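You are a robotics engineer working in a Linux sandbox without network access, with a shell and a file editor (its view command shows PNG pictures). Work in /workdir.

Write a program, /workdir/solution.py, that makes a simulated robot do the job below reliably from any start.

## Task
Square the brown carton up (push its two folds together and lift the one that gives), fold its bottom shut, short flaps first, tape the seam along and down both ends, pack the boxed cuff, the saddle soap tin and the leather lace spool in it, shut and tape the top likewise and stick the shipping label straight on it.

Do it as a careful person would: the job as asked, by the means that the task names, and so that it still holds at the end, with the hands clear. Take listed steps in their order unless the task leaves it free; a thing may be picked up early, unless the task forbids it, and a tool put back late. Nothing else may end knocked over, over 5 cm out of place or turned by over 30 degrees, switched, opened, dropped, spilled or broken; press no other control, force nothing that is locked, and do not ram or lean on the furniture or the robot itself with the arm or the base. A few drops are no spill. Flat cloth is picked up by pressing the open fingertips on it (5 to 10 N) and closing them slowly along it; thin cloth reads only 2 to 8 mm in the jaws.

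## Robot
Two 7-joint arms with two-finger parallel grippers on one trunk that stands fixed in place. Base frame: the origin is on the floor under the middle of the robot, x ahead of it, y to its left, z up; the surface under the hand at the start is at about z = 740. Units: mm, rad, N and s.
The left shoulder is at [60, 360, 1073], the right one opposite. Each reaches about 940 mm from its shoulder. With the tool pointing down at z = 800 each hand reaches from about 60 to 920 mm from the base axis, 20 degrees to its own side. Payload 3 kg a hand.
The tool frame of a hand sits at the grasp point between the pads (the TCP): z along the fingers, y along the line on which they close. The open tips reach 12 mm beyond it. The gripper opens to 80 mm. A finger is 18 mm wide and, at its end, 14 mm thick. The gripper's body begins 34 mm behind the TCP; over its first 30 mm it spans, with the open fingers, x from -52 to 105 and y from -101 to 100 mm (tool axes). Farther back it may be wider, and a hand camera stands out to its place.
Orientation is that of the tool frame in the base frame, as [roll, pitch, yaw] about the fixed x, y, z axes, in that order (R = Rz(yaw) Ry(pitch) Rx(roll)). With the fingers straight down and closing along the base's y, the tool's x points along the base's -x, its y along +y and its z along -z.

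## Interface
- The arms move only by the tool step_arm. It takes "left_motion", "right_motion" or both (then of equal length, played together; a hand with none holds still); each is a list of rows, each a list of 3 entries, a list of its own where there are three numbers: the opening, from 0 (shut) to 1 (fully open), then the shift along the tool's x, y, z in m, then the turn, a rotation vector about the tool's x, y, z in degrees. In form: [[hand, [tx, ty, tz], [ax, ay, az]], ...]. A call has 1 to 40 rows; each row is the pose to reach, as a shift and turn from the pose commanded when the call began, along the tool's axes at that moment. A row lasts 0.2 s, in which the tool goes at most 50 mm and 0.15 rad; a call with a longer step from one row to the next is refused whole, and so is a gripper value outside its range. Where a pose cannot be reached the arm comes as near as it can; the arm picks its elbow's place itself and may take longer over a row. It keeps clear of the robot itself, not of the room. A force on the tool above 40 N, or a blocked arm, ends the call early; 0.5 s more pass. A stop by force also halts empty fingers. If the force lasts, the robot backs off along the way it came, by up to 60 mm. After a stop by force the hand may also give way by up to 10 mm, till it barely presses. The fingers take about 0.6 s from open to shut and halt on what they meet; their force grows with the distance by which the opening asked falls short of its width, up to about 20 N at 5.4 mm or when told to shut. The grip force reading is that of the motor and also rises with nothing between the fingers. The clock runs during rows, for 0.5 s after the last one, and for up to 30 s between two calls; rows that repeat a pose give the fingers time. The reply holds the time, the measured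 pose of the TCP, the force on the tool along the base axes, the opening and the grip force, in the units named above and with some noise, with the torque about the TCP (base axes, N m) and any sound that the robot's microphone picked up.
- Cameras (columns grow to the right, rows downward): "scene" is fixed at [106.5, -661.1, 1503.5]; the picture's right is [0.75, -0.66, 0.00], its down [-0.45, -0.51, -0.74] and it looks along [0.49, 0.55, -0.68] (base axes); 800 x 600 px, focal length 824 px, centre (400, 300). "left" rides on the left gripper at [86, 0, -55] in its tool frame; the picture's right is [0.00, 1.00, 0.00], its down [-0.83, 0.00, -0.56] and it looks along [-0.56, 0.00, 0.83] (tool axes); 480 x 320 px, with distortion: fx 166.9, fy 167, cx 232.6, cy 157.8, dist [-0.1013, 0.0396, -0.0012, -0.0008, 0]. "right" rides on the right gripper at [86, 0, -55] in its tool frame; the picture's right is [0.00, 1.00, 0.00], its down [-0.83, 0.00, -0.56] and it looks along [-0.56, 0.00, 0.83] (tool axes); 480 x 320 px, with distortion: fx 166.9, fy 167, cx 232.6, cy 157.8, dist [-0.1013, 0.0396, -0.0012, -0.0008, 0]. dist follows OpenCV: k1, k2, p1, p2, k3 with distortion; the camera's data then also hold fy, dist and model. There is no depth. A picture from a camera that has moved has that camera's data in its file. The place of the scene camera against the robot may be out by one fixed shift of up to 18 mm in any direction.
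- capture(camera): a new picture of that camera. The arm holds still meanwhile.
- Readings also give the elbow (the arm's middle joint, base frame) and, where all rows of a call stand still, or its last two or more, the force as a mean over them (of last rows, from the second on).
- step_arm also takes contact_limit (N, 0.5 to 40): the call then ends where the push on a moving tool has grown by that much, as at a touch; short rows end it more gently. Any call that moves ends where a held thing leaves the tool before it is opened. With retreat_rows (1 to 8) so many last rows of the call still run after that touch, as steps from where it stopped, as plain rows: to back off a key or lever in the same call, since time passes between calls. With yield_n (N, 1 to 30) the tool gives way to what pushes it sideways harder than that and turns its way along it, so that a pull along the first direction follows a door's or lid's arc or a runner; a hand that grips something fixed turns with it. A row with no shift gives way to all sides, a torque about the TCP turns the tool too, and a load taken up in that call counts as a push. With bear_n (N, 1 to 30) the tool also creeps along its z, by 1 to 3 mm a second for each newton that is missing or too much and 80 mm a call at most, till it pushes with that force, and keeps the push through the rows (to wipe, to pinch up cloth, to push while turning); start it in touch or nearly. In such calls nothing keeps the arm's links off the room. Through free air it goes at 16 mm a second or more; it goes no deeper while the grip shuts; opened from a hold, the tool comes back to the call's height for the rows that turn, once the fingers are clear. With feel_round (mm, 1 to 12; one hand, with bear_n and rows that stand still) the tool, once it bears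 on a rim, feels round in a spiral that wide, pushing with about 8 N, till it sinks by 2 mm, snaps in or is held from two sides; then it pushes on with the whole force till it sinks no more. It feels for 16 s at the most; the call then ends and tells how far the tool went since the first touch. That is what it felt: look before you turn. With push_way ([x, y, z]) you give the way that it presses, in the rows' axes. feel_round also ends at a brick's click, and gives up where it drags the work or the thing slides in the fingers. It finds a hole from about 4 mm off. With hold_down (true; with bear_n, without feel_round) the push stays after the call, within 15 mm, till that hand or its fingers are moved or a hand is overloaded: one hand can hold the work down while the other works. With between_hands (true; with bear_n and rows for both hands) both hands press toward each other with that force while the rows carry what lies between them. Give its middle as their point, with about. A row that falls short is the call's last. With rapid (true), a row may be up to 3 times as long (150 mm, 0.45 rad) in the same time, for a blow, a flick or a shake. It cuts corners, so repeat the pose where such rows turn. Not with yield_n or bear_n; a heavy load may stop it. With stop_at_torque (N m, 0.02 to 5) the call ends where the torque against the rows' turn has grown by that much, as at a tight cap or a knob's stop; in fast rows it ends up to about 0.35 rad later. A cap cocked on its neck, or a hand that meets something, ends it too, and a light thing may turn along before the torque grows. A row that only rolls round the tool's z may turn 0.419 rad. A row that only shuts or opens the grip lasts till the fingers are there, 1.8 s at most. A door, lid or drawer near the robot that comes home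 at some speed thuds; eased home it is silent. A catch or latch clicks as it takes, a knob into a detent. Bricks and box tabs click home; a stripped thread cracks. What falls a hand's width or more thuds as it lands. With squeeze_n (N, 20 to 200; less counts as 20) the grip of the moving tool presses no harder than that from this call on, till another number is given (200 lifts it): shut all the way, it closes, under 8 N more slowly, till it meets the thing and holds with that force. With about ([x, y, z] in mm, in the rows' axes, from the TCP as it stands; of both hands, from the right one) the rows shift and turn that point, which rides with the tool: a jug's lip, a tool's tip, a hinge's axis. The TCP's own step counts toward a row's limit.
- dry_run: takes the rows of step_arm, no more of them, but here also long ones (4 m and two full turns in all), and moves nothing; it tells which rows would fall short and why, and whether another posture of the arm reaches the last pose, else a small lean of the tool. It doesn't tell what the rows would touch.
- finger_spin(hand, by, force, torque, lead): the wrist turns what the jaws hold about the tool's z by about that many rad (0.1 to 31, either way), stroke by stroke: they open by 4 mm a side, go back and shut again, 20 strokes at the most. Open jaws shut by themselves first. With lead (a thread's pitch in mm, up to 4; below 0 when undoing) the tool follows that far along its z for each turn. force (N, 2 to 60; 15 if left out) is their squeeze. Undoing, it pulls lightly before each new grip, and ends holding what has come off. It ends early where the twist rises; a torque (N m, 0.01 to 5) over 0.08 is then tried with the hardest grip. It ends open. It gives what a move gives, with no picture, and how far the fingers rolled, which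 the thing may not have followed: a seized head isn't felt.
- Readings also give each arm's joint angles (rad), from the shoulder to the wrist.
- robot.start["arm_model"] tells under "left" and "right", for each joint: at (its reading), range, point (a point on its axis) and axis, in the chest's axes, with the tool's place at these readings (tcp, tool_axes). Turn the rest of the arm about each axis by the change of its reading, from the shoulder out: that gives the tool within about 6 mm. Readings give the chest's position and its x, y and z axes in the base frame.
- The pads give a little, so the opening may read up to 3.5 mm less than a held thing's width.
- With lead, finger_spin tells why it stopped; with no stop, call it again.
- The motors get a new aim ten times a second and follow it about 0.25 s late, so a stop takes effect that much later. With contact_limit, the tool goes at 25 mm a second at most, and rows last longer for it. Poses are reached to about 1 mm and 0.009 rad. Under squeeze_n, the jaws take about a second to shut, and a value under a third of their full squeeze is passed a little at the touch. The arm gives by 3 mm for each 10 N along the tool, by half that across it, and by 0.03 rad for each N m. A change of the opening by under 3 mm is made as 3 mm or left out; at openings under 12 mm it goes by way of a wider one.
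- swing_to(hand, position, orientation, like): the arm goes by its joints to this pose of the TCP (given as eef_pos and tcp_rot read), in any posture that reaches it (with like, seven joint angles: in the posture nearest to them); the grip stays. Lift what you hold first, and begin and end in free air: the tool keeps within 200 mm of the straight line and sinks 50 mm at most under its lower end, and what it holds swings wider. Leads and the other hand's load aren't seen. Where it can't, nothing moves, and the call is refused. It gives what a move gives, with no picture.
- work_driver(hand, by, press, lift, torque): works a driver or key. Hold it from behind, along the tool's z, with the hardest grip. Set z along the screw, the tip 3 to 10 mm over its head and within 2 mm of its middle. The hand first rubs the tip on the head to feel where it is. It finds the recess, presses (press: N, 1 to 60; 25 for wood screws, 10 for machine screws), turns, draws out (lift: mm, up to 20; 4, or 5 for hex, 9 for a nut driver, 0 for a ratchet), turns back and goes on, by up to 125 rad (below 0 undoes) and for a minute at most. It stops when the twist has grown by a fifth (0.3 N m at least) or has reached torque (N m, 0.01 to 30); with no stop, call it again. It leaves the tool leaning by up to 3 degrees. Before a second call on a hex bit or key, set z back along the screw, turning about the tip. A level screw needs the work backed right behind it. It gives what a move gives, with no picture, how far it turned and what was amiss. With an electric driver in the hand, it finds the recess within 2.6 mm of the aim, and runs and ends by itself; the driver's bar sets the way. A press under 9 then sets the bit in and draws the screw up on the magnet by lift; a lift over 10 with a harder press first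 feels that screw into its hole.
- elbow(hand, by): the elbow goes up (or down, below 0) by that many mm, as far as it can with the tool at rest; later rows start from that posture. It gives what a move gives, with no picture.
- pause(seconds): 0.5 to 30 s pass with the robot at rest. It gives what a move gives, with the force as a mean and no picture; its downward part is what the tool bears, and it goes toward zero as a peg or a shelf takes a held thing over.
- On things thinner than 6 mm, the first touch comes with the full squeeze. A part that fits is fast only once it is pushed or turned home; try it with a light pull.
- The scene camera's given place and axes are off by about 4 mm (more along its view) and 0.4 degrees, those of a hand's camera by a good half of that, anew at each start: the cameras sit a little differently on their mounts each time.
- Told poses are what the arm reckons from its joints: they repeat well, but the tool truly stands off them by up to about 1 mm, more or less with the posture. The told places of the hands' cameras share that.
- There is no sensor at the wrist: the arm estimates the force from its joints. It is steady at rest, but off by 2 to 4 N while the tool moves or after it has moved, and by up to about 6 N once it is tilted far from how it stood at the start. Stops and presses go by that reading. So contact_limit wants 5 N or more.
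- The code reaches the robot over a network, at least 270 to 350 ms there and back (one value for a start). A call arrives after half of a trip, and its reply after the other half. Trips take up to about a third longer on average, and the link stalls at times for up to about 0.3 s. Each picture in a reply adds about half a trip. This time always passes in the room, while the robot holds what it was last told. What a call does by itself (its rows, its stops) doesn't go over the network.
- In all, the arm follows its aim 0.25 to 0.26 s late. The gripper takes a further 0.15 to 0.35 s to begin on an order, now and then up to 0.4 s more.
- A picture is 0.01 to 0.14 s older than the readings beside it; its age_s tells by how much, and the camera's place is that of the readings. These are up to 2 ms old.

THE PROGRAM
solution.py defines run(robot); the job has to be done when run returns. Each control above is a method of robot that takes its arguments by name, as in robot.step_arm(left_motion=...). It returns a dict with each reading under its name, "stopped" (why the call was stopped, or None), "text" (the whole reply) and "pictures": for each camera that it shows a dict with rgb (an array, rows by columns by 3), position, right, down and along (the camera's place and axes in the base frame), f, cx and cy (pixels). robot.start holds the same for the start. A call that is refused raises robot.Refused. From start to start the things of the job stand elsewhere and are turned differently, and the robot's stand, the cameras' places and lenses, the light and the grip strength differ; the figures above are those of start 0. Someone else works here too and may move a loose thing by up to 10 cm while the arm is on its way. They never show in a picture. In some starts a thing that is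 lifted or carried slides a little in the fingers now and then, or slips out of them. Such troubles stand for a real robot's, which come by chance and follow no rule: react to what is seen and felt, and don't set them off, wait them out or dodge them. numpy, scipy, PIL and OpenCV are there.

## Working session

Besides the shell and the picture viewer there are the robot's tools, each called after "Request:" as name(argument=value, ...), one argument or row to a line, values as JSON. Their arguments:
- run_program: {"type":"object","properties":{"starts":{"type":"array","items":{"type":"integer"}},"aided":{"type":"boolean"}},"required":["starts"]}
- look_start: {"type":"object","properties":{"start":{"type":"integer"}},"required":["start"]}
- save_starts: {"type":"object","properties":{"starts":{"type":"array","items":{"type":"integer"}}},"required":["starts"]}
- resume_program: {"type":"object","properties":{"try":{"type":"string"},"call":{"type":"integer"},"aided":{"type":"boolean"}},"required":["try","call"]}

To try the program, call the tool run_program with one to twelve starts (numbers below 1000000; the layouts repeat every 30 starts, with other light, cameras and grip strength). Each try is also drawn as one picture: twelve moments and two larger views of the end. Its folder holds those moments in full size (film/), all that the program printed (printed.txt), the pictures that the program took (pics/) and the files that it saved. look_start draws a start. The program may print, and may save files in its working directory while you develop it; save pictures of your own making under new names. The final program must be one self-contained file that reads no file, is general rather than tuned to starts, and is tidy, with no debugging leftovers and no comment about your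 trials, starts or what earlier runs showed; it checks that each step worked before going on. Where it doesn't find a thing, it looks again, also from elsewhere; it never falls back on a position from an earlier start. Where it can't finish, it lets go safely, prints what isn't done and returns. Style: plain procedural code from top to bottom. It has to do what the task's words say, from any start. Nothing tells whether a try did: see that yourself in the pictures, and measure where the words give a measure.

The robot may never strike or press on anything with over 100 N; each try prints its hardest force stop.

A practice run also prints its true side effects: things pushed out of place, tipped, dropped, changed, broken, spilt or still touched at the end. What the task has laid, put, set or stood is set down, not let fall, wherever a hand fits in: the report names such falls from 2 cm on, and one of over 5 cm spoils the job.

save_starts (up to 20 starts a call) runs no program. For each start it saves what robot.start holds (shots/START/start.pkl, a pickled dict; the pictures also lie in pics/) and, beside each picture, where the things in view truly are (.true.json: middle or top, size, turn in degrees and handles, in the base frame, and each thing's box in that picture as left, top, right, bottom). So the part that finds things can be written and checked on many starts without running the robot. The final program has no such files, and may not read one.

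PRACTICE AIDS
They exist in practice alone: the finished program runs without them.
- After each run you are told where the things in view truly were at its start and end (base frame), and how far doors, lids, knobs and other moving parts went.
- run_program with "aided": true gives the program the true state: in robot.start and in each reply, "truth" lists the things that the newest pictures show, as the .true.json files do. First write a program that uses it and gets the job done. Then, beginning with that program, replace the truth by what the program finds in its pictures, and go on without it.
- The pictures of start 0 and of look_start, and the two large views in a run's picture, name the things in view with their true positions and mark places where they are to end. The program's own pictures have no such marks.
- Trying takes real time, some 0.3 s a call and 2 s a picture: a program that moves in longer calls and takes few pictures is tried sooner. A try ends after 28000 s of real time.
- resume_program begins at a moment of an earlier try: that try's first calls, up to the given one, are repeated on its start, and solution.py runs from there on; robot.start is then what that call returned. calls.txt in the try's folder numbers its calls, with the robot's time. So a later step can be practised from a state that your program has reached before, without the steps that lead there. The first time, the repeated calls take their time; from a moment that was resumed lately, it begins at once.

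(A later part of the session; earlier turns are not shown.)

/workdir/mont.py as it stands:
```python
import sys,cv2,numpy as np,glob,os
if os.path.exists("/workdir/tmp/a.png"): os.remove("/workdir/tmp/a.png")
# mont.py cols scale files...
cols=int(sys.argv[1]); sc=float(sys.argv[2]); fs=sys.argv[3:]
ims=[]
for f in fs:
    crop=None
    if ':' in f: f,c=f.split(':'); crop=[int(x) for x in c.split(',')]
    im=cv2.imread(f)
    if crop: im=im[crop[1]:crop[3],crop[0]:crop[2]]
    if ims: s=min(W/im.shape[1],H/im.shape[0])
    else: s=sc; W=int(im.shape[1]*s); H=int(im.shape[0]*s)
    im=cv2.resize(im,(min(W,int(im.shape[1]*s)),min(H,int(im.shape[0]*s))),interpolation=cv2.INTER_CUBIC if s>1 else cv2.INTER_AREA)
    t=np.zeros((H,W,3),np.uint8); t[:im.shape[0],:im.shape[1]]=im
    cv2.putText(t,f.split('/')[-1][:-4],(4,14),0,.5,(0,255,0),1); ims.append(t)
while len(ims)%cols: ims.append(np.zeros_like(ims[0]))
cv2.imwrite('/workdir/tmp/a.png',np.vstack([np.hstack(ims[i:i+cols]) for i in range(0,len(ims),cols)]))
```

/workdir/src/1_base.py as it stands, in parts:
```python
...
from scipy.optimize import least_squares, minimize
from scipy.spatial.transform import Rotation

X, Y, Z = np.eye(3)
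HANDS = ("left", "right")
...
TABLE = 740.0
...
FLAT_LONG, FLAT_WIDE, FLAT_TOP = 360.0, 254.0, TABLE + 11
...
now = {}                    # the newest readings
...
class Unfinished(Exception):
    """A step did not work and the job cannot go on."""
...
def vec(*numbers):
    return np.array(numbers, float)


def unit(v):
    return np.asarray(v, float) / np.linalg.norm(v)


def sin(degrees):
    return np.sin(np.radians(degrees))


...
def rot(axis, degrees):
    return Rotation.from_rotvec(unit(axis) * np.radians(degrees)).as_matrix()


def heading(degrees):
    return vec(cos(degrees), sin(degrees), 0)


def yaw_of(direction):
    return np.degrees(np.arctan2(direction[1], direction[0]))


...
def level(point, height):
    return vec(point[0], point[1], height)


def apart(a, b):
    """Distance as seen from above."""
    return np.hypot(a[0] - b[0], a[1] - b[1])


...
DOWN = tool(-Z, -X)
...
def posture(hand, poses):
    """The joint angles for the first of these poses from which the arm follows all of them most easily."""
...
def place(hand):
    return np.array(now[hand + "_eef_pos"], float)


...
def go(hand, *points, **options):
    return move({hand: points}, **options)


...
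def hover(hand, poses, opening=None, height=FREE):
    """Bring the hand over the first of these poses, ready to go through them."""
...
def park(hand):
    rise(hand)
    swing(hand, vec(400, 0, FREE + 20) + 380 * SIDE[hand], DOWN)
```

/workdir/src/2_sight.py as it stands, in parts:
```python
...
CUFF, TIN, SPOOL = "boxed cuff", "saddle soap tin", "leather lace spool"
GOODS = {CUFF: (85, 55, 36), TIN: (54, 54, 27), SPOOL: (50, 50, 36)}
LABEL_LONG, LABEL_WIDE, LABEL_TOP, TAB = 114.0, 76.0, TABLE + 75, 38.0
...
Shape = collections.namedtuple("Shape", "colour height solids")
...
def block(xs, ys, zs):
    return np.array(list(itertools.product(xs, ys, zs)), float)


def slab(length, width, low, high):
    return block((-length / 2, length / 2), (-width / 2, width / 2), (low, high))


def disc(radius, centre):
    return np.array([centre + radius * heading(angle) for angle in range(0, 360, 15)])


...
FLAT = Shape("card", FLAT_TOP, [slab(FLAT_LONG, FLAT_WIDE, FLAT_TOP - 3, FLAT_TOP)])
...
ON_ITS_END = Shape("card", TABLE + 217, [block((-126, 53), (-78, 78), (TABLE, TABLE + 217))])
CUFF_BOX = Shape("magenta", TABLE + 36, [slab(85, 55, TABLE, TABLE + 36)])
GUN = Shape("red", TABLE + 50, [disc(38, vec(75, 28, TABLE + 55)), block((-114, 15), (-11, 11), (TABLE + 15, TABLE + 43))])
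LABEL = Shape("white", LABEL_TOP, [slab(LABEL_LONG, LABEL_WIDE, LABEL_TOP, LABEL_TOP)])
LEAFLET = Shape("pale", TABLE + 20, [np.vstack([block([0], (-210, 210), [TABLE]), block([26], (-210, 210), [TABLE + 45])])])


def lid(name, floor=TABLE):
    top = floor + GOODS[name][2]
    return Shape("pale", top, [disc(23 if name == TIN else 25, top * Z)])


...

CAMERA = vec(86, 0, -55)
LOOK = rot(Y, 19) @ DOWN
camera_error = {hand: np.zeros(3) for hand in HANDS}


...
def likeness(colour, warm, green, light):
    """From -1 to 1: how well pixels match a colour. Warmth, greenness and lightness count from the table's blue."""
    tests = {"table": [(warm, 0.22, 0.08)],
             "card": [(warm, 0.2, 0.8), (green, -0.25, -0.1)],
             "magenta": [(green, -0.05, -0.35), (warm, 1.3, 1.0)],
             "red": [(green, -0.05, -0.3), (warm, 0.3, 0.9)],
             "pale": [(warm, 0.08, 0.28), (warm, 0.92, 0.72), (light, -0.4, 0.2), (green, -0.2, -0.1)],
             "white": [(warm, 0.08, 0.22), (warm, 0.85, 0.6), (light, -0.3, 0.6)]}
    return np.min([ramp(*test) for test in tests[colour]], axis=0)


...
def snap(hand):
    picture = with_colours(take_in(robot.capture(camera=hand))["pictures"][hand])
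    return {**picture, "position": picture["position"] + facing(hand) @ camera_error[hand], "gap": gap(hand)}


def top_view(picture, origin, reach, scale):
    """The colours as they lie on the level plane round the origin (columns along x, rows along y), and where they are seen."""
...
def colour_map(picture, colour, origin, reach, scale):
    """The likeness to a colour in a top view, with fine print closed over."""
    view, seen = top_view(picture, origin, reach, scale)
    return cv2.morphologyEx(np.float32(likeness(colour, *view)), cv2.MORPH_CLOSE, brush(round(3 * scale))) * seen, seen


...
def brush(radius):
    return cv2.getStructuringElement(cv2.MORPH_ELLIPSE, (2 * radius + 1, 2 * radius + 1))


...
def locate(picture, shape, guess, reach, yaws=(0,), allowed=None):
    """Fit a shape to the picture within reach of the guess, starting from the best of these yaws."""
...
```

View /workdir/tmp/a.png

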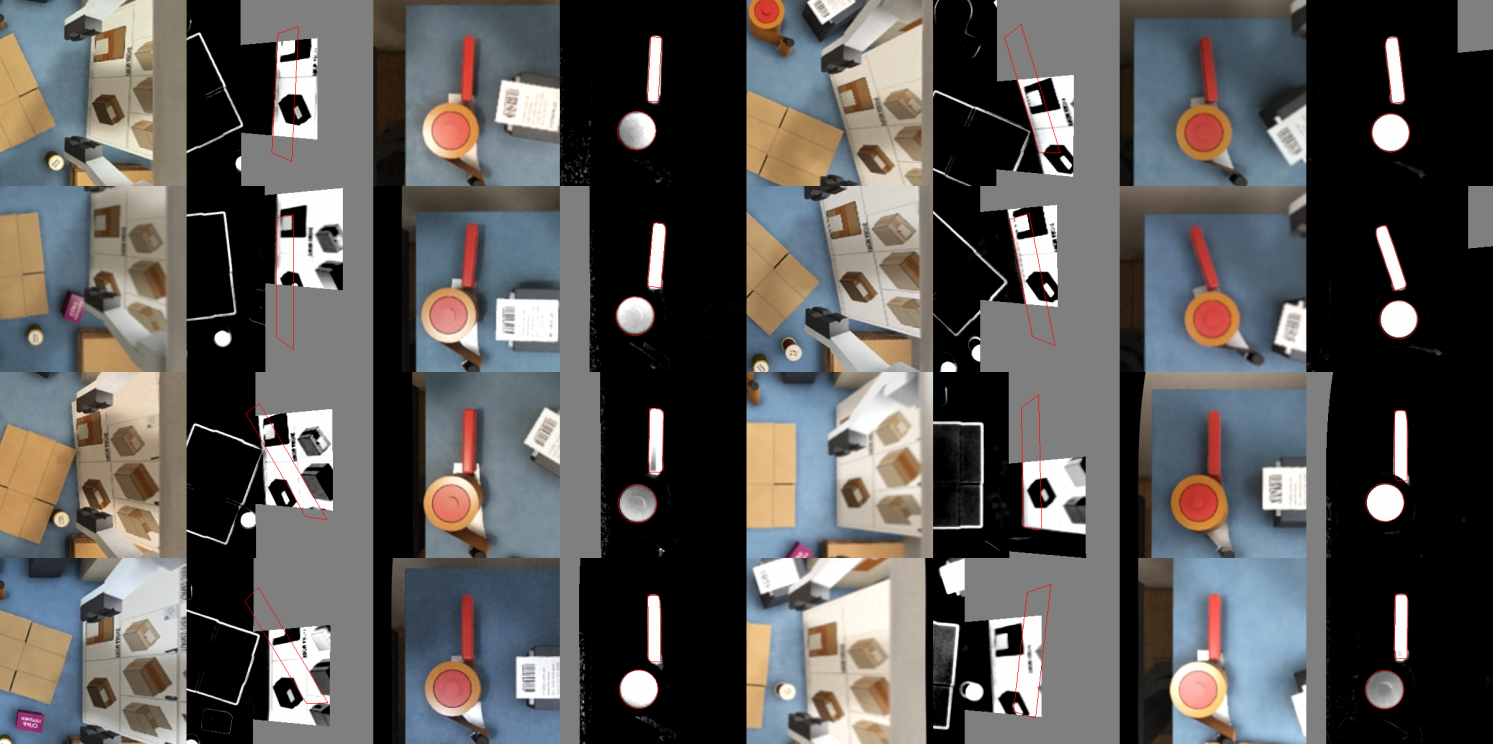

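```bash
cd /workdir && python3 - <<'E'
s=open('src/2_sight.py').read()
i=s.index('LEAFLET = Shape'); j=s.index('\n',i)+1; s=s[:i]+s[j:]
s=s.replace('''CAMERA = vec(86, 0, -55)
LOOK = rot(Y, 19) @ DOWN
''','''CAMERA = vec(86, 0, -55)
LOOK_PITCH = 19             # with the hand pitched by this much, what lies under the camera is clear of the fingers
SURE = 0.5                  # the least match that counts as found
''')
s=s.replace('"red": [(green, -0.05, -0.3), (warm, 0.3, 0.9)]','"red": [(green, -0.04, -0.24), (warm, 0.3, 0.8)]')
s+='''

def look(hand, target, distance, yaw=0):
    """A picture of the target from this far above, taken with the hand pitched as suits the arm."""
    def pose(pitch):
        R = rot(Z, yaw) @ rot(Y, pitch) @ DOWN
        return target + distance * (Z - sin(LOOK_PITCH - pitch) * heading(yaw)) - R @ CAMERA, R

    p, R = min(map(pose, LOOK_PITCH + vec(0, -9, 9, -19, -29)), key=lambda one: max(posture(hand, [one])[0], 0.2))
    other = HANDS[hand == "left"]
    if apart(place(other), p) < 330:
        park(other)
    hover(hand, [(p, R)], 1)
    go(hand, p, rest=1)
    return snap(hand)


def views(hand, target, distance):
    """Pictures of the target: first from straight above, then, as long as more are wanted, from elsewhere."""
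    for x, y, farther in ((0, 0, 0), (0, 0, 70), (0, 130, 40), (0, -130, 40), (90, 0, 40), (-60, 0, 40)):
        yield look(hand, target + vec(x, y, 0), distance + farther)


def find(what, hand, shape, guess, distance, reach, yaws=(0,), allowed=None):
    for picture in views(hand, level(guess, shape.height), distance):
        sighting = locate(picture, shape, guess, reach, yaws, allowed)
        if sighting.match > SURE:
            return sighting
    raise Unfinished(f"the {what} was not found")


def about(along, degrees, step=4):
    return yaw_of(along) + np.arange(-degrees, degrees + 1, step)


def calibrate(hand, shape, centre, along, distance):
    """Learn how the camera sits on its mount: its error turns with the hand, while the thing lies still."""
    for _ in range(3):
        terms, places = [], []
        for yaw in (-80, 0, 80):
            picture = look(hand, level(centre, shape.height), distance, yaw)
            centre = locate(picture, shape, centre, 110, about(along, 20)).centre
            terms.append(np.hstack([np.eye(2), rot(Z, yaw)[:2, :2]]))
            places.append(centre[:2])
        solution, misfit = np.linalg.lstsq(np.vstack(terms), np.hstack(places), rcond=None)[:2]
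        log("calibrate", hand, solution.round(1), misfit.round(1))
        if misfit[0] < 12:
            camera_error[hand] -= (rot(Y, LOOK_PITCH) @ DOWN).T @ vec(*solution[2:], 0)
            return


# ---------------------------------------------------------------- finding things

TABLE_WIDTH, BENCH_DEPTH = 1240, 400


def bare_table(picture, origin, reach):
    """The x and y of all points, 2 mm apart, of the largest stretch of bare table in the picture."""
    blue = np.uint8(colour_map(picture, "table", origin, reach, 0.5)[0] > 0)
    _, patches, sizes, _ = cv2.connectedComponentsWithStats(cv2.morphologyEx(blue, cv2.MORPH_OPEN, brush(3)))
    rows, columns = np.nonzero(patches == 1 + sizes[1:, cv2.CC_STAT_AREA].argmax())
    return origin[0] - reach + 2 * columns, origin[1] - reach + 2 * rows


def find_table_edges():
    """The x of the table's front edge and the y of its left edge."""
    origin = vec(430, 330, TABLE)
    for picture in views("left", origin, 480):
        xs, ys = bare_table(picture, origin, 480)
        if len(xs) > 20000:
            return np.percentile(xs, 2), np.percentile(ys, 99.8)
    raise Unfinished("the table was not found")


def find_leaflet(room):
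    """A point on the foot of the leaflet that stands behind the bench, and the way it leans."""
    origin = vec(room["front"] + BENCH_DEPTH, room["middle"], TABLE)
    for picture in views("left", origin, 400):
        xs, ys = bare_table(picture, origin, 260)
        rows = np.unique(ys[np.abs(ys - origin[1]) < 140])
        if len(rows) > 80:
            ends = np.array([xs[ys == y].max() for y in rows])
            slope, x = theilslopes(ends, rows - origin[1], method="joint")[:2]
            if np.median(np.abs(ends - x - slope * (rows - origin[1]))) < 4:
                return vec(x, origin[1], TABLE), unit(vec(1, -slope, 0))
    raise Unfinished("the leaflet was not found")


def on_bench(room, taken=()):
    """A test for places on the front part of the table that are not near any of the taken (place, radius)."""
    def test(xs, ys):
        free = (xs > room["front"]) & (xs < room["front"] + BENCH_DEPTH) & (np.abs(ys - room["middle"]) < TABLE_WIDTH / 2)
        for point, radius in taken:
            free &= apart((xs, ys), point) > radius
        return free
    return test


def shape_of(name, floor=TABLE):
    """The shape of one of the goods and the yaws worth trying."""
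    top = floor + GOODS[name][2]
    if name == CUFF:
        return Shape("magenta", top, [slab(*GOODS[name][:2], floor, top)]), range(0, 180, 10)
    return Shape("pale", top, [disc(23 if name == TIN else 25, top * Z)]), (0,)


def gold_rim(picture, centre):
    """How yellow the rim of a round lid is. That tells the tin from the spool."""
    green = top_view(picture, level(centre, TABLE + 30), 30, 1)[0][1]
    radius = np.hypot(*np.mgrid[-30:31, -30:31])
    return np.percentile(green[(radius > 21) & (radius < 29)], 90)


def find_goods(room):
    """Look over the left half of the bench for the goods that are not packed yet."""
    guess = vec(room["front"] + 200, room["middle"] + 290, TABLE)
    taken, round_ones = [(room["box"][0], 100)] if room["box"] else [], []
    for name in room["goods"]:
        shape, yaws = shape_of(name)
        room["goods"][name] = find(name, "left", shape, guess, 440, 380, yaws, on_bench(room, taken))[:2]
        if name != CUFF:
            round_ones.append(room["goods"][name][0])
            taken.append((round_ones[-1], 40))
    if len(round_ones) == 2:
        round_ones.sort(key=lambda centre: rim_seen(centre))
        room["goods"].update({SPOOL: (round_ones[0], X), TIN: (round_ones[1], X)})


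def rim_seen(centre):
    picture = look("left", level(centre, TABLE + 30), 210)
    value = gold_rim(picture, locate(picture, shape_of(SPOOL)[0], centre, 20).centre)
    log("rim", centre.round(), round(value, 2))
    return value


def still_there(name, room):
    """Check from close by that one of the goods is where it should be; if not, look for the goods anew."""
    shape, yaws = shape_of(name)
    sighting = locate(snap("left"), shape, room["goods"][name][0], 20, yaws)
    if sighting.match > SURE and apart(sighting.centre, room["goods"][name][0]) < 22:
        room["goods"][name] = sighting[:2]
        return True
    find_goods(room)
    return False


def find_flat(room):
    """The middle of the flat carton and the way to its fold that gives, which lies away from the upper slots."""
    guess = room["flat"][0]
    for picture in views("left" if guess[1] > -20 else "right", level(guess, FLAT_TOP), 440):
        centre, along, match, _ = locate(picture, FLAT, guess, 200, range(0, 180, 3), on_bench(room))
        light = top_view(picture, level(centre, FLAT_TOP), 140, 1)[0][2]

        def slot_darkness(way):
            points = np.int32(140.5 + block(range(-37, -22), (-115, -100, -85, -70, 70, 85, 100, 115), [0])
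                              @ [way, np.cross(Z, way), Z])
            values = light[points[:, 1], points[:, 0]].reshape(15, 8)
            return np.median(values) - values.min(axis=0).mean()

        if match > 0.65 and abs(slot_darkness(along) - slot_darkness(-along)) > 0.06:
            return centre, max(along, -along, key=slot_darkness)
    raise Unfinished("the flat carton was not found")


def find_gun(room):
    """The grasp point on the gun's handle and the way its nose points, from where the hand is if that shows it."""
    guess = room["gun"][0]
    sighting = locate(snap("right"), GUN, guess, 30, about(room["gun"][1], 20))
    if sighting.match < 0.65:
        sighting = find("tape gun", "right", GUN, guess, 360, 250, range(0, 360, 6), on_bench(room))
    return sighting[:2]


def find_label(room, guess, distance, reach):
    """The middle of the label on the feeder and the way from its free end into the feeder."""
    sighting = find("label", "right", LABEL, guess, distance, reach, range(-66, 67, 6), on_bench(room))
    return level(sighting.centre, LABEL_TOP), sighting.along


def find_box(room, *shapes):
    """Note where the carton stands now. Returns which of the shapes it has, and the picture."""
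    centre, along = room["box"]
    for picture in views("left", level(centre, shapes[0].height), 350):
        sightings = [locate(picture, shape, centre, 110, about(along, 28)) for shape in shapes]
        best = max(range(len(shapes)), key=lambda i: sightings[i].match)
        log("box", best, [(round(s.match, 2), round(s.cover / 100)) for s in sightings])
        if sightings[best].match > 0.6:
            room["box"] = sightings[best][:2]
            if apart(room["box"][0], centre) < 60:
                return shapes[best], picture
            centre, along = room["box"]
    raise Unfinished("the carton was not found in the shape it should have")


def survey():
    """Find the table, the leaflet and all things of the job, and choose where to work."""
    front, left = find_table_edges()
    room = {"front": front, "left": left, "middle": left - TABLE_WIDTH / 2, "box": None, "goods": dict.fromkeys(GOODS)}
    room["leaflet"] = find_leaflet(room)
    find_goods(room)
    room["flat"] = (vec(front + 200, room["middle"], TABLE), -Y)
    room["flat"] = find_flat(room)
    right_half = vec(front + 180, room["middle"] - 340, TABLE)
    room["gun"] = room["gun home"] = find("tape gun", "right", GUN, right_half, 420, 300, range(0, 360, 6), on_bench(room))[:2]
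    room["label"] = find_label(room, right_half + 90 * X, 380, 300)
    calibrate("right", LABEL, *room["label"], 190)
    return room
'''
i=s.index('def lid('); j=s.index('# ---',i); s=s[:i]+s[j:]
i=s.index('CUFF_BOX = Shape'); j=s.index('\n',i)+1; s=s[:i]+s[j:]
open('src/2_sight.py','w').write(s)
s=open('src/1_base.py').read()
s=s.replace("from scipy.spatial.transform import Rotation\n","from scipy.spatial.transform import Rotation\nfrom scipy.stats import theilslopes\n")
open('src/1_base.py','w').write(s)
E
python3 -c "import scipy; print(scipy.__version__)"; grep -h "heard" -r runs/080_start41/*.txt | head -3; python3 mont.py 4 0.8 runs/080_start41/v6[5-9]*.png runs/080_start41/v7[0-2]*.png runs/080_start53/v6[6-9]*.png
```

```text
1.16.1
```

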